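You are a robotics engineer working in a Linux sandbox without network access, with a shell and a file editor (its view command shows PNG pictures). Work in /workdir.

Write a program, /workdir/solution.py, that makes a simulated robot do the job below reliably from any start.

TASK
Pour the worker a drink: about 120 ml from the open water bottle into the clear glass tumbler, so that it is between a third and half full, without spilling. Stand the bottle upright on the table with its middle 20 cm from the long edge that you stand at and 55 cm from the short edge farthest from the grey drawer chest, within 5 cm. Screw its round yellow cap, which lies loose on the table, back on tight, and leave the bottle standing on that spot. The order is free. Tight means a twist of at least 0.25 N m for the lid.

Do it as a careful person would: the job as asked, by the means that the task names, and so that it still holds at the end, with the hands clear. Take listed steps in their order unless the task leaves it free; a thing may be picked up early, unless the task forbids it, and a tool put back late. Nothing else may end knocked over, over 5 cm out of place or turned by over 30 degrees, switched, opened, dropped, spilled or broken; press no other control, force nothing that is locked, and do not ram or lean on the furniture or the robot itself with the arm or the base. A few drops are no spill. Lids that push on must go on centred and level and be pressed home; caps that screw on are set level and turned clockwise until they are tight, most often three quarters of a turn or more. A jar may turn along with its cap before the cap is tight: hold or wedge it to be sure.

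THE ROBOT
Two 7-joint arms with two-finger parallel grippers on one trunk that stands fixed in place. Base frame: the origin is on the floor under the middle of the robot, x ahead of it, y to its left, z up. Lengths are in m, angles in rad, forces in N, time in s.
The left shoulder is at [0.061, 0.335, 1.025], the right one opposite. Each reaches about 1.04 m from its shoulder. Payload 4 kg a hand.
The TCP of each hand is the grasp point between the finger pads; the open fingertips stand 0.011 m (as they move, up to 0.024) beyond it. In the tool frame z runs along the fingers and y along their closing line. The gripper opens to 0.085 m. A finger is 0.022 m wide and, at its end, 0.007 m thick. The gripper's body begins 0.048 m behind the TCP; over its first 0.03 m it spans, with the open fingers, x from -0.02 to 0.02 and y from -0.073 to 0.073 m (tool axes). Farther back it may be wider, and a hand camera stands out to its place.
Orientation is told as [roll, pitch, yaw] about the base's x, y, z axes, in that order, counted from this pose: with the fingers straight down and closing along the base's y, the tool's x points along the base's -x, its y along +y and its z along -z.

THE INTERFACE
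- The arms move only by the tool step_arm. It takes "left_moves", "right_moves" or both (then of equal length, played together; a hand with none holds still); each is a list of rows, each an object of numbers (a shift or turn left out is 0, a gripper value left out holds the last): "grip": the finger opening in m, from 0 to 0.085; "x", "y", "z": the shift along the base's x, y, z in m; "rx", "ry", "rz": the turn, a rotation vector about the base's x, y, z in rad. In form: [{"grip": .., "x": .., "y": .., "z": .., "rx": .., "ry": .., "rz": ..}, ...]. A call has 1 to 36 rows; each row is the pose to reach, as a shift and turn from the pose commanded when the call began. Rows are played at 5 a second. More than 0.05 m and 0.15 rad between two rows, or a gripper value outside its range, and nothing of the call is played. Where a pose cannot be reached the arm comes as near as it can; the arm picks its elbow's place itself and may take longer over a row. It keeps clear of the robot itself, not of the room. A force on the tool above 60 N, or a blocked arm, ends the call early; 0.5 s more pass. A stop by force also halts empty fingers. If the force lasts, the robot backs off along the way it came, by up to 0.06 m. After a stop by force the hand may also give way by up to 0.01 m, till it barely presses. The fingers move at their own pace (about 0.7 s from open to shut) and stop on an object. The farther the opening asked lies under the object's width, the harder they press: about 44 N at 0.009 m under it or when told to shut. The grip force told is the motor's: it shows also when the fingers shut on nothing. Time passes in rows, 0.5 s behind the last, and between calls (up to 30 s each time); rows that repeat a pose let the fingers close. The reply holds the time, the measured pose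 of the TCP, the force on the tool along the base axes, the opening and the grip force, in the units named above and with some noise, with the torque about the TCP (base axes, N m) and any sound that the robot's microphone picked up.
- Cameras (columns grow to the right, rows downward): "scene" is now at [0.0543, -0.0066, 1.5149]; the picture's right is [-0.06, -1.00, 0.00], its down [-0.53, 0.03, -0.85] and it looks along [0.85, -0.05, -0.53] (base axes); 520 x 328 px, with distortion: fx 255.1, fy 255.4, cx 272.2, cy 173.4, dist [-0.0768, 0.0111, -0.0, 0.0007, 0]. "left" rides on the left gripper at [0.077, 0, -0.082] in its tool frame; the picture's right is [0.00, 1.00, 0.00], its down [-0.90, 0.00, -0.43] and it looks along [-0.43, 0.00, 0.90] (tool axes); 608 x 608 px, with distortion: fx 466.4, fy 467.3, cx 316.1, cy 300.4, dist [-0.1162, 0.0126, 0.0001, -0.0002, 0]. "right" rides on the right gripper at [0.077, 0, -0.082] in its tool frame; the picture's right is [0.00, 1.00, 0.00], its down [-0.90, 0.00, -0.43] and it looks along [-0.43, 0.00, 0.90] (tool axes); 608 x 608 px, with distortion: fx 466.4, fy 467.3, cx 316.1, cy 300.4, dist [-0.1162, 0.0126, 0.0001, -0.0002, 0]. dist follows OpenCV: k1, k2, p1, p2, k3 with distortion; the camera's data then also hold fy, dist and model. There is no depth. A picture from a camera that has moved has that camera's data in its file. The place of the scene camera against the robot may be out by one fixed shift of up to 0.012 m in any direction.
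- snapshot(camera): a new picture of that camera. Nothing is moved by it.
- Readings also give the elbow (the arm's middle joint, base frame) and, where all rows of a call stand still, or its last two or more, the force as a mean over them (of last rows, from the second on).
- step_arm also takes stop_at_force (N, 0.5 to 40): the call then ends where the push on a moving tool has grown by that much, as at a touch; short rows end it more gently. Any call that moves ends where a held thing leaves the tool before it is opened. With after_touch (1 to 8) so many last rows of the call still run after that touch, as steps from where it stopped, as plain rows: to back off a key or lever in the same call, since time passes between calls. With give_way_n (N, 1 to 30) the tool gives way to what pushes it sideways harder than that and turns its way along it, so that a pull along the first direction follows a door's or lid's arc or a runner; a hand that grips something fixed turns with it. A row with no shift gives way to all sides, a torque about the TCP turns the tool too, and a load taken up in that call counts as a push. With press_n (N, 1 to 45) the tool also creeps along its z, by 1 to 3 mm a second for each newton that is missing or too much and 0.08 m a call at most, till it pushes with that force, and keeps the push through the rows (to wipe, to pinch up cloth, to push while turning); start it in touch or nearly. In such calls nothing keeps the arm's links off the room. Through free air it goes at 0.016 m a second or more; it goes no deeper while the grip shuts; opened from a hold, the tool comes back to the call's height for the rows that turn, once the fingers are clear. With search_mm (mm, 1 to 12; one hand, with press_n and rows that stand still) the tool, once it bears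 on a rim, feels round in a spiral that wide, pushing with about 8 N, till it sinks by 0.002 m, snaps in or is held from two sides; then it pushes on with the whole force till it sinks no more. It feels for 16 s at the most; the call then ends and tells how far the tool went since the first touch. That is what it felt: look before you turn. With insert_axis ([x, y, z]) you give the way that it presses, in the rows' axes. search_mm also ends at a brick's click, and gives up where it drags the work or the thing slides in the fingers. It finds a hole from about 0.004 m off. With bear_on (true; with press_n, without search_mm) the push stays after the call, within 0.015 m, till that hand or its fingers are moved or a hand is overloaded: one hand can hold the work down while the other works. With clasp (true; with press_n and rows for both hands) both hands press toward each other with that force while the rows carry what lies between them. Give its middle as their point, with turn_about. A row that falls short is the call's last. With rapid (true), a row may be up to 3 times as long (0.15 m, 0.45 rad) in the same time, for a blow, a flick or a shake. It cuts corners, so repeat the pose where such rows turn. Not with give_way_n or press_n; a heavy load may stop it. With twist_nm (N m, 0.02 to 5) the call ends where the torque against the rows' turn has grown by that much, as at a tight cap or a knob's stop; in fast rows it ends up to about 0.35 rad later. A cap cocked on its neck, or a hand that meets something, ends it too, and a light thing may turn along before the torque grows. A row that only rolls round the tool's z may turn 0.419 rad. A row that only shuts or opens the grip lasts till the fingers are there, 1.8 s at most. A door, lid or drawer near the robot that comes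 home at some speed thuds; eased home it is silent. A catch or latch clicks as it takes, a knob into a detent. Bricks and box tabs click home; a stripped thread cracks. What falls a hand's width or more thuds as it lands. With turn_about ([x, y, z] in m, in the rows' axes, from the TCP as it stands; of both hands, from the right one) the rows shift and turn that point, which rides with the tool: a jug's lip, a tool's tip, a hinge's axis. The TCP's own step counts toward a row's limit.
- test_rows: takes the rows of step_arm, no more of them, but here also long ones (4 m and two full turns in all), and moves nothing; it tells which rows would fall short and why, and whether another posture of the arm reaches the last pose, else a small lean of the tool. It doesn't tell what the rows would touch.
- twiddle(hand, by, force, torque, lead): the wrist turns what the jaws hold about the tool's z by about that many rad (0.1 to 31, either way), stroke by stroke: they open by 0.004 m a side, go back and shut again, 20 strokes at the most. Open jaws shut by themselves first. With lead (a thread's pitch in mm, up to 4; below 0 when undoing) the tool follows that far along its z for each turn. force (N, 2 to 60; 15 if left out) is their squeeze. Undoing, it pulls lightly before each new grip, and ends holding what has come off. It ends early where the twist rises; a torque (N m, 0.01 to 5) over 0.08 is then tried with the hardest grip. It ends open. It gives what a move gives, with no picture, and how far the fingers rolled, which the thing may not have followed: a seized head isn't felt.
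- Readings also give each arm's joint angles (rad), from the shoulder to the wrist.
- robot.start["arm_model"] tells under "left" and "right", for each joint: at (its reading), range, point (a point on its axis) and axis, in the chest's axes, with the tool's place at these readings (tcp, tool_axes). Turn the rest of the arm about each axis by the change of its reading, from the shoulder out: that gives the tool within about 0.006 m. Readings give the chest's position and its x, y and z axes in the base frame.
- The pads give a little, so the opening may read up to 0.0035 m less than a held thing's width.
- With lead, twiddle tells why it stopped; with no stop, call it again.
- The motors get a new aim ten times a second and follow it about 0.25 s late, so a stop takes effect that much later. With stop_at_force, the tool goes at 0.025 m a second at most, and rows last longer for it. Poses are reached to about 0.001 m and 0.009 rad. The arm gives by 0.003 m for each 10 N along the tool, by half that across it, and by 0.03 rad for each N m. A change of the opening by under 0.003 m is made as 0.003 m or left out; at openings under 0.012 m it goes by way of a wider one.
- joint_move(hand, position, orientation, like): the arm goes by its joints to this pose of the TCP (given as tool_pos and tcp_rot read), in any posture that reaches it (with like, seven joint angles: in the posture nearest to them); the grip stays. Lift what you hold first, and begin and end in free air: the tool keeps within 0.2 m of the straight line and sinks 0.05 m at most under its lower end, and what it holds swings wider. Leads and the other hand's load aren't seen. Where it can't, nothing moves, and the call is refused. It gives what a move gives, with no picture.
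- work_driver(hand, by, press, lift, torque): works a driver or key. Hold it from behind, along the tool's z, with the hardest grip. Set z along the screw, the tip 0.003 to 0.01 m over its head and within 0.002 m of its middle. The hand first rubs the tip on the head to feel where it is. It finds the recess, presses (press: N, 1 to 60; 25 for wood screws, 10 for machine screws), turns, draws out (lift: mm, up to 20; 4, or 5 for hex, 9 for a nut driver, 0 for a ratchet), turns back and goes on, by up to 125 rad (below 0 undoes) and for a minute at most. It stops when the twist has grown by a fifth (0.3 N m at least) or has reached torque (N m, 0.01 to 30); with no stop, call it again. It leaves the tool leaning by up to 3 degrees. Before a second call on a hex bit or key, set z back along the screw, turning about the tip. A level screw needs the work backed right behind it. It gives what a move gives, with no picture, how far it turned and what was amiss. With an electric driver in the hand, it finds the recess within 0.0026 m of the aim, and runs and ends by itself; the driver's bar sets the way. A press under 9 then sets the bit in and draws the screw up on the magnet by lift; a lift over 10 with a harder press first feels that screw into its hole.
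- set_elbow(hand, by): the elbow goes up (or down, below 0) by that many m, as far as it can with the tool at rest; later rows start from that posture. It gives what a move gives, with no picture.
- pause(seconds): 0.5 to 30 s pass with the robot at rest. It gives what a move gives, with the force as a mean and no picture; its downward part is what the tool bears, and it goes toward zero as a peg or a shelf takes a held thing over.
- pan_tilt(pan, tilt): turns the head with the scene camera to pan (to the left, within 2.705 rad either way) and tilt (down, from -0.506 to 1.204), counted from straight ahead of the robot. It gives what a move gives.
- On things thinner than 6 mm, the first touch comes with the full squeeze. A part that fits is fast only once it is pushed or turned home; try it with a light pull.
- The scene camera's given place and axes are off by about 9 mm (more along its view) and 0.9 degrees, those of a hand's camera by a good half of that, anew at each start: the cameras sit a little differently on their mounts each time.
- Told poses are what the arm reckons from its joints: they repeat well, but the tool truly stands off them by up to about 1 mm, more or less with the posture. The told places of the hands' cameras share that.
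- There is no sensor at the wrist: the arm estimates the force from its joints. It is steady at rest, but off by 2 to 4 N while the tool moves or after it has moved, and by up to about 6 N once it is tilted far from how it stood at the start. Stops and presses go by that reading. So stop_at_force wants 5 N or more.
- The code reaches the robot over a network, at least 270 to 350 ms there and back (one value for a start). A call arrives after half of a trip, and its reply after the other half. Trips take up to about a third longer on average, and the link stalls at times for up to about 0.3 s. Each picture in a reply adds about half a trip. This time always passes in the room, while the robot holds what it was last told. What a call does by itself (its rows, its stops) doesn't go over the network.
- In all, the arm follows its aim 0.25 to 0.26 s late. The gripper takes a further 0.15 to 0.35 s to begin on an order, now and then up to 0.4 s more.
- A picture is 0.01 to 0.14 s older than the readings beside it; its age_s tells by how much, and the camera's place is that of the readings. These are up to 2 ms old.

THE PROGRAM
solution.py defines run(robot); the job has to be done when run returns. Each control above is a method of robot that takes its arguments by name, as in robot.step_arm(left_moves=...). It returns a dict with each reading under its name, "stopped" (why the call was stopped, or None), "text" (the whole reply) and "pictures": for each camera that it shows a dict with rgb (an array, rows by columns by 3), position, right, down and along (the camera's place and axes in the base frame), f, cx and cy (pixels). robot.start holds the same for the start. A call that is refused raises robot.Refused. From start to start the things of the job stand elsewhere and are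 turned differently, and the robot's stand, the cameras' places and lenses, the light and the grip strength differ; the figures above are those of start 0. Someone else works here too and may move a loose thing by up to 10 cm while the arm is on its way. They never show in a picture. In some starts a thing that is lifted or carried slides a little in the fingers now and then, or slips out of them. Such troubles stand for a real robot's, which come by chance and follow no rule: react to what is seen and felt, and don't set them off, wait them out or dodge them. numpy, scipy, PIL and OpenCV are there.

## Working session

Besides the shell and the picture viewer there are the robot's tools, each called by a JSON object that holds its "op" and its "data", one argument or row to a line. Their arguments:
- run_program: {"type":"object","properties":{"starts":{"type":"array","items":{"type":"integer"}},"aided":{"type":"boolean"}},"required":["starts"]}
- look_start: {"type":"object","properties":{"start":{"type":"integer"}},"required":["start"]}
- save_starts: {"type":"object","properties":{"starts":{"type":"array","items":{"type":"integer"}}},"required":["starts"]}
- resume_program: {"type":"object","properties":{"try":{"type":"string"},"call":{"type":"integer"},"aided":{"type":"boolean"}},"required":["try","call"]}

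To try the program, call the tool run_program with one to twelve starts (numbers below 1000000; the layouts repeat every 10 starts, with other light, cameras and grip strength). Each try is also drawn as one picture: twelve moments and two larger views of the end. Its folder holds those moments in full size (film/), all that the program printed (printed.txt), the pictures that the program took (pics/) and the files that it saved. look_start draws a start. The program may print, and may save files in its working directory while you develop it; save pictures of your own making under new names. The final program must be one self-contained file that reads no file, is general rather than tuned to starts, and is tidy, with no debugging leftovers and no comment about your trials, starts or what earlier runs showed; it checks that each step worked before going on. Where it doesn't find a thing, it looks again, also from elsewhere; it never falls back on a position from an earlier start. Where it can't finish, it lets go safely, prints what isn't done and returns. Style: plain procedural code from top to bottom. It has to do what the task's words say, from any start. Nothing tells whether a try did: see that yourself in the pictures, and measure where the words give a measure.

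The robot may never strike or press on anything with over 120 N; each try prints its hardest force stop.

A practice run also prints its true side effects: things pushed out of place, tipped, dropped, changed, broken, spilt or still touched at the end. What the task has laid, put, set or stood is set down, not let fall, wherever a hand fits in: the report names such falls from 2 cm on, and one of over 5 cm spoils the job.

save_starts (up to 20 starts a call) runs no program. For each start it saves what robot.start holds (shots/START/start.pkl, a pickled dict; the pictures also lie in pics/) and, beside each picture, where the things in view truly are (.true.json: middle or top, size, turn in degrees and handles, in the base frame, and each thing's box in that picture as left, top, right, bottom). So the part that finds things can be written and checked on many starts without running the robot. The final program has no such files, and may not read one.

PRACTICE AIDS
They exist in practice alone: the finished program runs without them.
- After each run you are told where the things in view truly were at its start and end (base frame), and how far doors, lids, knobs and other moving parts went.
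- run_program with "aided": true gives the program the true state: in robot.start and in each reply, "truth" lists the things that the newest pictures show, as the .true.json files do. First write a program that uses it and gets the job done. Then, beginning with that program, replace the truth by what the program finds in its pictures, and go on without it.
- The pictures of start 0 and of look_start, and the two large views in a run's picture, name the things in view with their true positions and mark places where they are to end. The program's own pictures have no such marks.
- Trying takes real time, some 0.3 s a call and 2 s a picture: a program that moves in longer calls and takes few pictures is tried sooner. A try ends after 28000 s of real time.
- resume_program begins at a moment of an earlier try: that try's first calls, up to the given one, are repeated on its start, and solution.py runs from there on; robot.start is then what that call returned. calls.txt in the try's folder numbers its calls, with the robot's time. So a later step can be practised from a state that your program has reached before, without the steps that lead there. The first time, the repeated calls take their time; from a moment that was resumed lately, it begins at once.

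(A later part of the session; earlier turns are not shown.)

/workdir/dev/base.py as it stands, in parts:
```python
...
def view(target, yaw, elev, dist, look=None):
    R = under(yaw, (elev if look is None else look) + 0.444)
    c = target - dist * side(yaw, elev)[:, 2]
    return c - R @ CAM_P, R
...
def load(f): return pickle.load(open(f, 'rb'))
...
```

```bash
cd /workdir; mkdir -p src; cat > src/a_head.py <<'EOF'
"""Pour a drink from the water bottle, screw its cap on and stand it on its spot.

The left hand fetches the cap to where the right hand can reach it from above,
then takes the bottle from the side and pours while the right hand's camera
watches the water level.  The left hand holds the bottle on the table while the
right one screws the cap on, and finally stands it on the spot.
"""
from types import SimpleNamespace

import cv2
import numpy as np
from scipy.optimize import least_squares
from scipy.spatial.transform import Rotation

# The job.  The drawer chest is at the table's right end, so the spot is
# measured from the left edge.
DRINK_ML = 120.0
SPOT_FROM_FRONT = 0.20
SPOT_FROM_LEFT = 0.55
TWIST = 0.42

# The things, in m; heights count from the table top.
TABLE_Z = 0.75
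BOTTLE_RADIUS, BOTTLE_HEIGHT = 0.032, 0.213
LABEL_BOTTOM, LABEL_TOP = 0.0605, 0.1115
RING_RADIUS, RING_HEIGHT = 0.016, 0.2005
MOUTH_RADIUS = 0.011
CAP_RADIUS, CAP_HEIGHT = 0.016, 0.013
GLASS_RADIUS, GLASS_HEIGHT, GLASS_FLOOR = 0.039, 0.092, 0.0115
RIM_RADIUS = 0.0372
BORE_AT_FLOOR, BORE_AT_RIM = 0.0315, 0.036

UP = np.array([0.0, 0.0, 1.0])
FLAT = np.array([[1.0, 0.0, 0.0], [0.0, 1.0, 0.0]])


class Unable(Exception):
    """A step could not be done."""


# ---------------------------------------------------------------- geometry

def turn(vector):
    return Rotation.from_rotvec(vector).as_matrix()


def turn_between(start, end):
    return Rotation.from_matrix(end @ start.T).as_rotvec()


def heading(yaw, dip=0.0):
    return np.array([np.cos(yaw) * np.cos(dip), np.sin(yaw) * np.cos(dip), -np.sin(dip)])


def bearing(start, end):
    return np.arctan2(end[1] - start[1], end[0] - start[0])


def apart(a, b):
    """Distance in the plane of the table."""
    return np.linalg.norm((np.asarray(a) - b)[..., :2], axis=-1)


def on_table(point):
    return np.array([point[0], point[1], TABLE_Z])


def circle(radius, angles, plane=FLAT):
    return radius * (np.cos(angles)[:, None] * plane[0] + np.sin(angles)[:, None] * plane[1])


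def all_round(count):
    return np.arange(count) * 2 * np.pi / count

EOF
cat > src/b_vision.py <<'EOF'

# ---------------------------------------------------------------- pictures

def make_view(picture, mount):
    """A picture with its camera, corrected by the mount's shift and turn."""
    axes = np.column_stack([picture['right'], picture['down'], picture['along']])
    return SimpleNamespace(
        picture=picture,
        eye=np.asarray(picture['position']) + axes @ mount[:3],
        axes=axes @ turn(mount[3:]))


def project(view, points):
    lens = view.picture
    k1, k2, p1, p2, k3 = (float(k) for k in lens['dist'])
    local = (points - view.eye).astype(np.float32) @ view.axes.astype(np.float32)
    depth = np.maximum(local[..., 2], 1e-3)
    x, y = np.clip(local[..., 0] / depth, -1.2, 1.2), np.clip(local[..., 1] / depth, -1.2, 1.2)
    r2 = x * x + y * y
    scale = 1 + r2 * (k1 + r2 * (k2 + r2 * k3))
    u = x * scale + 2 * p1 * x * y + p2 * (r2 + 2 * x * x)
    v = y * scale + 2 * p2 * x * y + p1 * (r2 + 2 * y * y)
    return float(lens['f']) * u + float(lens['cx']), float(lens['fy']) * v + float(lens['cy'])


def sample(view, image, points, outside=0.0):
    """Values of a one-channel image at a two-dimensional array of points."""
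    u, v = project(view, points)
    parts = [cv2.remap(image, u[i:i + 30000], v[i:i + 30000], cv2.INTER_LINEAR, borderValue=outside)
             for i in range(0, len(u), 30000)]
    return np.concatenate(parts)


def colours(view, blur=0.7):
    rgb = cv2.GaussianBlur(np.asarray(view.picture['rgb'], np.float32), (0, 0), blur)
    return cv2.split(rgb + 6)


def yellowness(view):
    """About 1 on yellow, 0 on grey, brown and green."""
    r, g, b = colours(view)
    hue_fits = np.clip((g / r - 0.6) / 0.08, 0, 1) * np.clip((1.12 - g / r) / 0.1, 0, 1)
    return np.clip(((g - b) / (g + b) - 0.17) / 0.3, 0, 1) * hue_fits


def greenness(view):
    r, g, b = colours(view)
    green = (g - np.maximum(r, b)) / (g + r)
    return np.clip(green / 0.12, 0, 1)


def dark_lines(view):
    """Near 1 on thin lines that are darker than both their sides."""
    grey = sum(colours(view)) / 3
    filled = cv2.morphologyEx(grey, cv2.MORPH_CLOSE, cv2.getStructuringElement(cv2.MORPH_ELLIPSE, (13, 13)))
    return np.sqrt(np.clip((1 - grey / filled - 0.04) / 0.6, 0, 1))


def bare_table(view):
    """1 where the picture is bright and grey like the table top."""
    r, g, b = colours(view, 1.0)
    bright = g > 0.4 * np.percentile(g, 85)
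    red, blue = np.log(r / g), np.log(b / g)
    grey = bright & (np.abs(red) < 0.22) & (np.abs(blue) < 0.22)
    if not grey.any():
        return grey.astype(np.float32)
    tint = np.hypot(red - np.median(red[grey]), blue - np.median(blue[grey]))
    return (bright & (tint < 0.17)).astype(np.float32)


def search(score, middle, span, step, finest, plane=FLAT):
    """The best-scoring place within span of middle on a plane, coarse to fine."""
    while True:
        ticks = np.arange(-round(span / step), round(span / step) + 1) * step
        a, b = (t.reshape(-1, 1, 1) for t in np.meshgrid(ticks, ticks))
        places = (middle + a * plane[0] + b * plane[1]).astype(np.float32)
        scores = np.concatenate([score(places[i:i + 8000]) for i in range(0, len(places), 8000)])
        middle = places[np.argmax(scores), 0].astype(float)
        if step <= finest:
            return middle, float(scores.max())
        span, step = 1.5 * step, step / 4


# ---------------------------------------------------------------- finding things

def find_front_edge(view):
    """A point of the table's near long edge and the direction from it into the table."""
    table = bare_table(view)
    best = (0.0, None, None)
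    offsets = np.arange(-0.25, 0.45, 0.003)
    lengths = np.linspace(-0.22, 0.22, 60)
    for yaw in np.radians(np.arange(-15, 15.1, 0.5)):
        inward, along = heading(yaw), heading(yaw + np.pi / 2)
        lines = on_table(view.eye) + offsets[:, None, None] * inward + lengths[None, :, None] * along
        share = sample(view, table, lines, 0.5).mean(axis=1)
        step = np.convolve(share, np.r_[np.ones(4), -np.ones(4)] / 4, 'valid')
        i = np.argmax(step)
        if step[i] > best[0]:
            best = (step[i], on_table(view.eye) + (offsets[i + 3] + 0.0015) * inward, inward)
    return best[1:] if best[0] > 0.6 else None


def find_left_edge(view, front, inward):
    """The corner where the table's left short edge meets its near long edge."""
    table = bare_table(view)
    along = np.cross(UP, inward)
    offsets = (view.eye - front) @ along + np.arange(-0.3, 0.55, 0.003)
    depths = np.linspace(0.03, 0.45, 70)
    lines = front + offsets[:, None, None] * along + depths[None, :, None] * inward
    share = sample(view, table, lines, 0.3).mean(axis=1)
    step = np.convolve(share, np.r_[-np.ones(12) / 12, np.ones(4) / 4], 'valid')
    i = np.argmax(step)
    if step[i] < 0.4 or share[i + 6:i + 16].mean() > 0.25:
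        return None
    return front + (offsets[i + 3] + 0.0015) * along


def find_glass(view, near, span):
    """The tumbler's foot, from the dark line of its rim."""
    lines = dark_lines(view)
    lift = (GLASS_HEIGHT - 0.001) * UP

    def score(places):
        angles = all_round(24 if len(places) > 2000 else 72)
        on, inside, outside = (sample(view, lines, places + lift + circle(RIM_RADIUS + d, angles))
                               for d in (0, -0.006, 0.006))
        ridge = np.clip(on - np.maximum(inside, outside), 0, 1)
        return np.sqrt(ridge + 0.02).mean(axis=1) ** 2

    place, quality = search(score, near, span, 0.002, 0.0002)
    return place, quality


def find_bottle(view, near, span):
    """The standing bottle's foot, from the yellow on its neck and the green lines of its label."""
    yellow, green = yellowness(view), greenness(view)
    front = bearing(near, view.eye) + np.linspace(-1.2, 1.2, 13)
    label = circle(BOTTLE_RADIUS, front)

    def green_at(places, height):
        return sample(view, green, places + label + height * UP)

    def score(places):
        top = green_at(places, LABEL_TOP) - green_at(places, LABEL_TOP + 0.004)
        bottom = green_at(places, LABEL_BOTTOM + 0.0015) - green_at(places, LABEL_BOTTOM - 0.003)
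        neck = places + RING_HEIGHT * UP
        ring = (sample(view, yellow, neck + circle(RING_RADIUS - 0.0005, front))
                - sample(view, yellow, neck + circle(RING_RADIUS + 0.005, front) - 0.004 * UP))
        parts = np.clip([top.mean(axis=1), bottom.mean(axis=1), ring.mean(axis=1)], 0, 1)
        return parts.sum(axis=0) - 0.8 * parts.max(axis=0)

    place, quality = search(score, near, span, 0.002, 0.0005)
    return place, quality


def find_caps(view, near, span):
    """Feet of the round yellow patches of the cap's size on the table, the nearest first."""
    pitch = max(span / 300, 0.0002)
    ticks = np.arange(-span, span, pitch)
    x, y = np.meshgrid(ticks, ticks)
    plane = near + np.dstack([x, y, np.full_like(x, CAP_HEIGHT / 2)])
    mask = (sample(view, yellowness(view), plane, 1.0) > 0.5).astype(np.uint8)
    found = []
    for outline in cv2.findContours(mask, cv2.RETR_LIST, cv2.CHAIN_APPROX_NONE)[0]:
        hull = cv2.moments(cv2.convexHull(outline))
        if cv2.contourArea(outline, True) >= 0 or hull['m00'] < 10:
            continue
        place = near + np.array([hull['m10'], hull['m01'], 0]) / hull['m00'] * pitch + [-span, -span, 0]
        smear = CAP_HEIGHT * apart(place, view.eye) / (view.eye[2] - TABLE_Z)
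        area = np.pi * CAP_RADIUS ** 2 + 1.6 * CAP_RADIUS * smear
        width, length = np.sort(cv2.minAreaRect(outline)[1]) * pitch
        if (0.7 < cv2.contourArea(outline) * pitch ** 2 / area < 1.3
                and width > 1.6 * CAP_RADIUS and length < 2.4 * CAP_RADIUS + smear):
            found.append(place)
    return sorted(found, key=lambda place: apart(place, near))


def find_ring(view, near, span, plane, angles):
    """The middle of the yellow ring on the bottle's neck, from its outer edge at these angles."""
    yellow = yellowness(view)
    axis = np.cross(plane[0], plane[1])
    sight = near - view.eye
    away = (circle(1, angles, plane) @ sight > 0) == (axis @ sight < 0)
    edge = np.where(away, 0.0015, -0.0015)[:, None] * axis

    def score(places):
        inside, outside = (sample(view, yellow, places + edge + circle(RING_RADIUS + d, angles, plane))
                           for d in (-0.0011, 0.0011))
        return (inside - outside).mean(axis=1)

    place, quality = search(score, near, span, 0.001, 0.0001, plane)
    return place, quality


def bore(level):
    share = (level - GLASS_FLOOR) / (GLASS_HEIGHT - GLASS_FLOOR)
    return BORE_AT_FLOOR + share * (BORE_AT_RIM - BORE_AT_FLOOR)


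def millilitres(level):
    low, high = BORE_AT_FLOOR, bore(level)
    return 1e6 * np.pi / 3 * (level - GLASS_FLOOR) * (low * low + low * high + high * high)


def find_level(view, glass):
    """Height of the water in the tumbler, from the bluish disc of its surface."""
    r, g, b = colours(view, 1.2)
    tint = np.log((g + b) / (2 * r))
    levels = np.arange(GLASS_FLOOR, GLASS_HEIGHT - 0.015, 0.00025)
    steps = []
    for side in (0, np.pi):
        spokes = circle(1, bearing(glass, view.eye) + side + np.linspace(-0.9, 0.9, 41))
        middles = glass + levels[:, None, None] * UP
        step = sum(sample(view, tint, middles + (bore(levels)[:, None, None] - d) * spokes)
                   - sample(view, tint, middles + (bore(levels)[:, None, None] + d) * spokes)
                   for d in (0.001, 0.002, 0.003, 0.004)) / 4
        steps.append(np.clip(step, -0.15, 0.15).mean(axis=1))
    contrast = (steps[0] + steps[1] + np.minimum(*steps)) / 3
    best = np.argmax(contrast)
    return levels[best], contrast[best]

EOF
cat > dev/tv.py <<'EOF'
import pickle, time, sys, glob, json
exec(open('src/a_head.py').read()); exec(open('src/b_vision.py').read())
np.set_printoptions(precision=1, suppress=True, linewidth=160)
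def V(f):
    p = pickle.load(open(f + '.pkl', 'rb')); return make_view(p, np.zeros(6))
EOF
cat > /tmp/t.py <<'EOF'
exec(open('dev/tv.py').read())
d='runs/007_start0/'
B=np.array([.803,-.036,.75]);G=np.array([.714,-.185,.75]);C=np.array([.82,.22,.75])
def T(n,f,*a,ref=None):
    t=time.time(); r=f(*a); 
    if isinstance(r,list): print(n,[(x-ref)*1000 for x in r],round(time.time()-t,2))
    else: print(n,(r[0]-ref)*1000,round(r[1],3),round(time.time()-t,2))
    return r
v=V(d+'survR'); fe=find_front_edge(v); print(fe[0]*1000,fe[1]*1000)
mid=np.array([.8,-.15,.75])
T('glass',find_glass,v,mid,.3,ref=G); T('bottle',find_bottle,v,mid,.3,ref=B); T('cap',find_caps,v,mid,.45,ref=C)
v=V(d+'survL'); print(find_left_edge(v,*fe)*1000); T('cap',find_caps,v,np.array([.8,.3,.75]),.4,ref=C)
T('no glass',find_glass,v,np.array([.8,.3,.75]),.3,ref=G); T('no bottle',find_bottle,v,np.array([.8,.3,.75]),.3,ref=B)
for k in range(4): T(f'capL{k}',find_caps,V(d+f'capL{k}'),C,.12,ref=C)
for k in range(4): T(f'capR{k}',find_caps,V(d+f'capR{k}'),np.array([.651,-.07,.75]),.12,ref=np.array([.651,-.07,.75]))
for k in range(3): T(f'botL{k}',find_bottle,V(d+f'botL{k}'),B,.12,ref=B)
N=np.array([.652,-.071,.75+RING_HEIGHT])
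for k in range(2): T(f'neck{k}',find_ring,V(d+f'neck{k}'),N,.012,FLAT,np.pi+np.linspace(-1.4,1.4,41),ref=N)
d='runs/004_start0/'
for n in ['empty0','empty1','empty3','full0','full1','full3','pour83','pour86','pour89']:
    v=V(d+n); g=T(n,find_glass,v,G,.02,ref=G)[0]; t=time.time(); l,c=find_level(v,g); print('   level',round(l*1000,1),round(c,3),round(millilitres(l)),round(time.time()-t,3))
print(millilitres(GLASS_HEIGHT))
EOF
python3 /tmp/t.py
```

```text
[ 604.6 -140.9  750. ] [1000.    -8.7   -0. ]
glass [ 2.9 -0.2  0. ] 0.502 0.31
bottle [ 287.  -268.5    0. ] 0.125 0.34
cap [] 0.03
[611.5 652.4 750. ]
cap [] 0.04
no glass [-97.9 701.4   0. ] 0.2 0.25
no bottle [-27.  531.5   0. ] 0.123 0.32
capL0 [array([1.6, 0.1, 0. ])] 0.02
capL1 [array([-0.5, -0.4,  0. ])] 0.02
capL2 [array([-1.5,  2.1,  0. ])] 0.02
capL3 [array([-0.7,  1.7,  0. ])] 0.02
capR0 [array([-2.2,  0.3,  0. ])] 0.02
capR1 [array([-0.1, -1.4,  0. ])] 0.02
capR2 [array([1.9, 0.1, 0. ])] 0.02
capR3 [array([0.6, 0.1, 0. ])] 0.02
botL0 [ 5.5 -1.5  0. ] 1.051 0.06
botL1 [ 5.  -1.5  0. ] 1.061 0.06
botL2 [52. -9.  0.] 0.255 0.06
neck0 [1.9 0.8 0. ] 0.624 0.01
neck1 [12.1 -0.6  0. ] 0.911 0.01
empty0 [-0.  -0.5  0. ] 0.467 0.02
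   level 76.8 0.004 228 0.014
empty1 [-0.6 -1.   0. ] 0.202 0.02
   level 64.8 0.017 182 0.016
empty3 [-3.5 -1.3  0. ] 0.129 0.02
   level 44.3 0.012 108 0.013
full0 [-0.6 -0.2  0. ] 0.452 0.02
   level 46.3 0.046 115 0.014
full1 [1.7 2.1 0. ] 0.184 0.02
   level 44.3 0.038 108 0.013
full3 [-3.1 -1.1  0. ] 0.128 0.02
   level 47.0 0.042 118 0.013
pour83 [-2.6 -1.1  0. ] 0.128 0.02
   level 46.0 0.014 114 0.014
pour86 [-2.  -1.5  0. ] 0.131 0.02
   level 31.0 0.024 63 0.014
pour89 [-3.9 -1.4  0. ] 0.12 0.02
   level 46.0 0.033 114 0.013
288.49363147639576
```

```bash
cd /workdir; cat > /tmp/t2.py <<'EOF'
exec(open('dev/tv.py').read())
v=V('runs/007_start0/survR')
c=(slice(200,440),slice(330,608))
f=lambda a: cv2.cvtColor((a[c]*255).astype(np.uint8),cv2.COLOR_GRAY2BGR)
im=v.picture['rgb'][...,::-1][c]
cv2.imwrite('pics/m.png',cv2.resize(np.hstack([im,f(yellowness(v)),f(greenness(v))]),None,fx=2.2,fy=2.2,interpolation=cv2.INTER_NEAREST))
print(v.picture['rgb'][300:312,566])
print(v.picture['rgb'][388:402,412])
EOF
python3 /tmp/t2.py | tr '\n' ' '
```

```text
[[127  93  21]  [160 128  46]  [203 169  75]  [228 197  92]  [238 205  89]  [239 207  82]  [241 207  80]  [244 209  80]  [244 209  79]  [241 206  76]  [237 203  75]  [237 205  74]] [[131 122 120]  [137 130 129]  [152 145 143]  [161 153 147]  [135 125 114]  [118  99  78]  [119  94  53]  [140 111  56]  [175 148  93]  [182 161 120]  [159 144 122]  [136 129 118]  [139 134 128]  [151 142 139]] 
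```

View /workdir/pics/m.png

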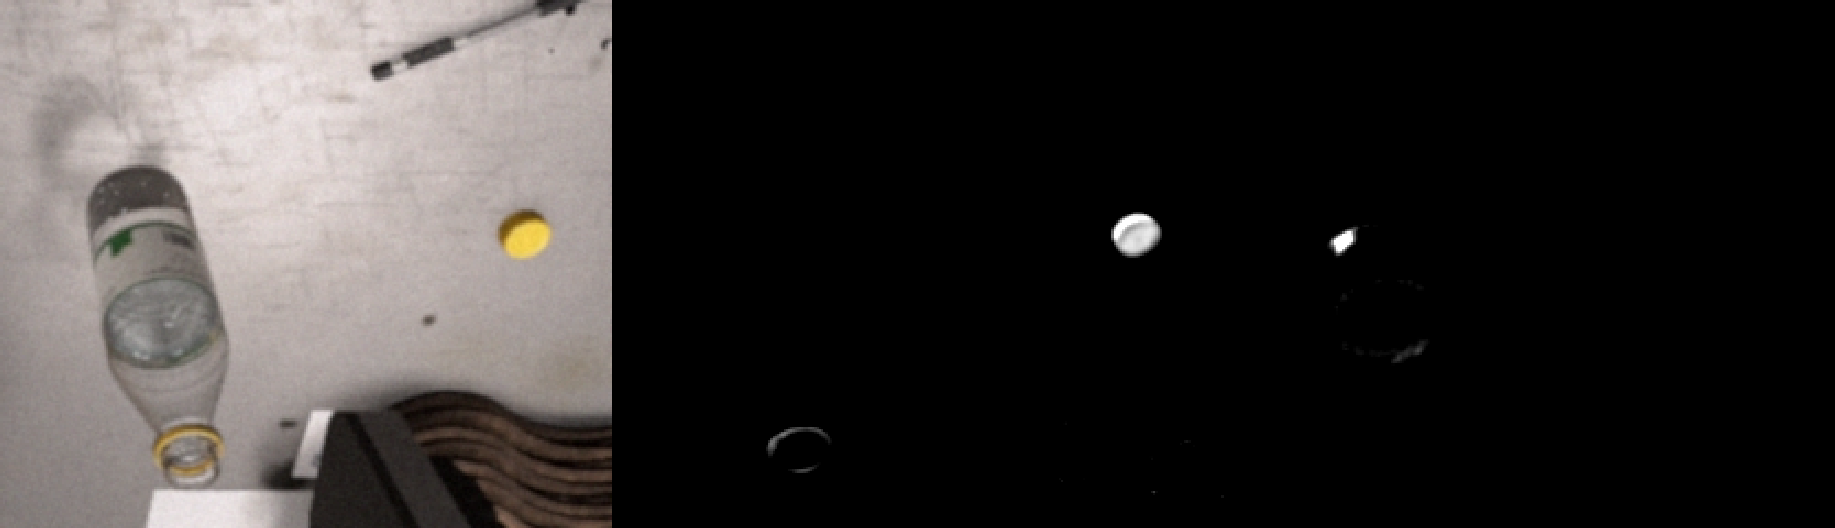

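```bash
cd /workdir; python3 - <<'EOF'
s=open('src/b_vision.py').read()
a=s.index('def colours('); b=s.index('def search(')
s=s[:a]+'''def colours(view, blur=0.7):
    """Red, green and blue, balanced so that the table top is grey."""
    rgb = cv2.GaussianBlur(np.asarray(view.picture['rgb'], np.float32), (0, 0), blur) + 6
    some = rgb[::6, ::6].reshape(-1, 3)
    grey = some[(some[:, 1] > np.median(some[:, 1])) & (some.max(axis=1) < 1.35 * some.min(axis=1))]
    if len(grey) > 100:
        rgb /= np.median(grey / grey[:, 1:2], axis=0)
    return cv2.split(rgb)


def disc(size):
    return cv2.getStructuringElement(cv2.MORPH_ELLIPSE, (size, size))


def yellowness(view):
    """About 1 on yellow, 0 on grey, brown and green."""
    r, g, b = colours(view)
    hue_fits = np.clip((g / r - 0.6) / 0.08, 0, 1) * np.clip((1.12 - g / r) / 0.1, 0, 1)
    return np.clip(((g - b) / (g + b) - 0.17) / 0.3, 0, 1) * hue_fits


def coloured_lines(view):
    """How much yellower and how much greener than their surroundings narrow stripes are."""
    r, g, b = np.log(colours(view, 0.9))
    yellow = cv2.morphologyEx(g - b, cv2.MORPH_TOPHAT, disc(21)) * (r > g)
    green = g - 0.6 * r - 0.4 * b
    return np.clip(yellow / 0.35, 0, 1), np.sqrt(np.clip((green - 0.01) / 0.15, 0, 1))


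def dark_lines(view):
    """Near 1 on thin lines that are darker than both their sides."""
    grey = sum(colours(view)) / 3
    filled = cv2.morphologyEx(grey, cv2.MORPH_CLOSE, disc(13))
    return np.sqrt(np.clip((1 - grey / filled - 0.04) / 0.6, 0, 1))


def bare_table(view):
    """1 where the picture is bright and grey like the table top."""
    r, g, b = colours(view, 1.0)
    bright = g > 0.4 * np.percentile(g, 85)
    return (bright & (np.hypot(np.log(r / g), np.log(b / g)) < 0.17)).astype(np.float32)


'''+s[b:]
s=s.replace("yellow, green = yellowness(view), greenness(view)","yellow, green = coloured_lines(view)")
s=s.replace("""        if (0.7 < cv2.contourArea(outline)""","""        if DBG: print(place, cv2.contourArea(outline) * pitch ** 2 / area, width, length, smear)
        if (0.7 < cv2.contourArea(outline)""")
open('src/b_vision.py','w').write(s)
EOF
echo "DBG=False" >> dev/tv.py
cat > /tmp/t2.py <<'EOF'
exec(open('dev/tv.py').read())
np.set_printoptions(precision=3)
DBG=True
find_caps(V('runs/007_start0/survR'),np.array([.8,-.15,.75]),.45)
DBG=False
np.set_printoptions(precision=0)
for i in range(20):
    s=pickle.load(open(f'shots/{i}/start.pkl','rb')); tr={t['name']:t for t in json.load(open(f'shots/{i}/pics/000_scene.true.json'))['things']}
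    B=on_table(tr['water bottle']['centre']); G=on_table(tr['tumbler']['centre']); sp=tr['table marking spot']['top']; C=on_table([sp[0]-.03,sp[1]-.01])
    out=[]
    for c in ('left','right'):
        v=make_view(s['pictures'][c],np.zeros(6)); mid=np.array([.78,-.1,.75])
        b,q=find_bottle(v,mid,.3); g,qg=find_glass(v,mid,.3); fe=find_front_edge(v)
        out.append(f'{c} B {1000*apart(b,B):4.0f} {q:.2f} G {1000*apart(g,G):4.0f} {qg:.2f} caps {[int(1000*apart(x,C)) for x in find_caps(v,C,.4)]} edge {None if fe is None else (int(1000*(fe[0][0]-sp[0]+.25)),int(1000*fe[1][1]))}')
    print(i,' | '.join(out))
EOF
python3 /tmp/t2.py
```

```text
[0.824 0.218 0.75 ] 0.6342673165598375 0.026516504287719726 0.03394112205505371 0.013273001653303394
[ 1.003 -0.567  0.75 ] 6.781502224894765 0.0765 0.225 0.017852834257391467
[ 0.6   -0.145  0.75 ] 169.97379055175335 0.5175 0.8985 0.004059872615921943
0 left B   10 1.07 G   12 0.27 caps [] edge (-7, -17) | right B    4 0.79 G    1 0.33 caps [] edge (0, -8)
1 left B    8 0.82 G    7 0.21 caps [] edge (0, -8) | right B  401 0.32 G    4 0.33 caps [] edge (3, 0)
2 left B   13 0.38 G  189 0.12 caps [4] edge (2, 0) | right B    6 0.80 G    8 0.28 caps [] edge (-3, 0)
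3 left B    8 0.42 G  516 0.16 caps [7] edge (0, -8) | right B    5 0.89 G    4 0.23 caps [] edge (0, 0)
4 left B   12 0.31 G  515 0.10 caps [] edge (4, 0) | right B   10 1.02 G    5 0.24 caps [] edge (-2, 0)
5 left B    7 0.98 G    7 0.29 caps [] edge (2, 0) | right B   15 0.73 G   13 0.40 caps [] edge (-6, 0)
6 left B    4 0.82 G    7 0.20 caps [] edge (-4, -8) | right B    5 0.84 G    7 0.41 caps [3] edge (-5, -8)
7 left B    6 0.48 G  520 0.12 caps [] edge (3, -8) | right B    6 0.82 G    5 0.38 caps [] edge (4, 0)
8 left B   54 0.21 G    7 0.24 caps [] edge (0, -8) | right B   11 0.75 G    9 0.46 caps [] edge (-4, 0)
9 left B    5 0.63 G    3 0.17 caps [] edge (0, -17) | right B   10 0.36 G    3 0.79 caps [] edge (4, -8)
10 left B   12 0.98 G    8 0.15 caps [] edge (5, -8) | right B    8 0.92 G    8 0.37 caps [] edge (-4, 8)
11 left B   12 0.91 G  200 0.10 caps [] edge (-8, -8) | right B   10 0.74 G    5 0.26 caps [] edge (5, -8)
12 left B  237 0.22 G  186 0.08 caps [9] edge (5, -8) | right B   14 0.83 G   12 0.28 caps [] edge (3, -17)
13 left B   11 0.20 G  257 0.12 caps [12] edge (-1, 0) | right B    4 0.98 G    6 0.46 caps [] edge (-3, -8)
14 left B   12 0.31 G  253 0.09 caps [] edge (3, -8) | right B    3 0.95 G    7 0.23 caps [] edge (-6, -17)
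15 left B  364 0.18 G    4 0.18 caps [4] edge (2, -17) | right B    7 0.94 G    6 0.37 caps [] edge (4, 0)
16 left B    4 1.06 G    3 0.20 caps [] edge (0, -8) | right B    6 0.98 G    6 0.36 caps [] edge (0, 0)
17 left B  277 0.17 G  545 0.13 caps [] edge (-2, -8) | right B    9 0.72 G    8 0.26 caps [] edge (1, 0)
18 left B   44 0.26 G   12 0.21 caps [] edge (-5, 0) | right B    7 0.81 G    1 0.22 caps [] edge (-4, 0)
19 left B    4 0.27 G    2 0.16 caps [] edge (3, -17) | right B    5 0.80 G    6 0.52 caps [] edge (3, 17)
```

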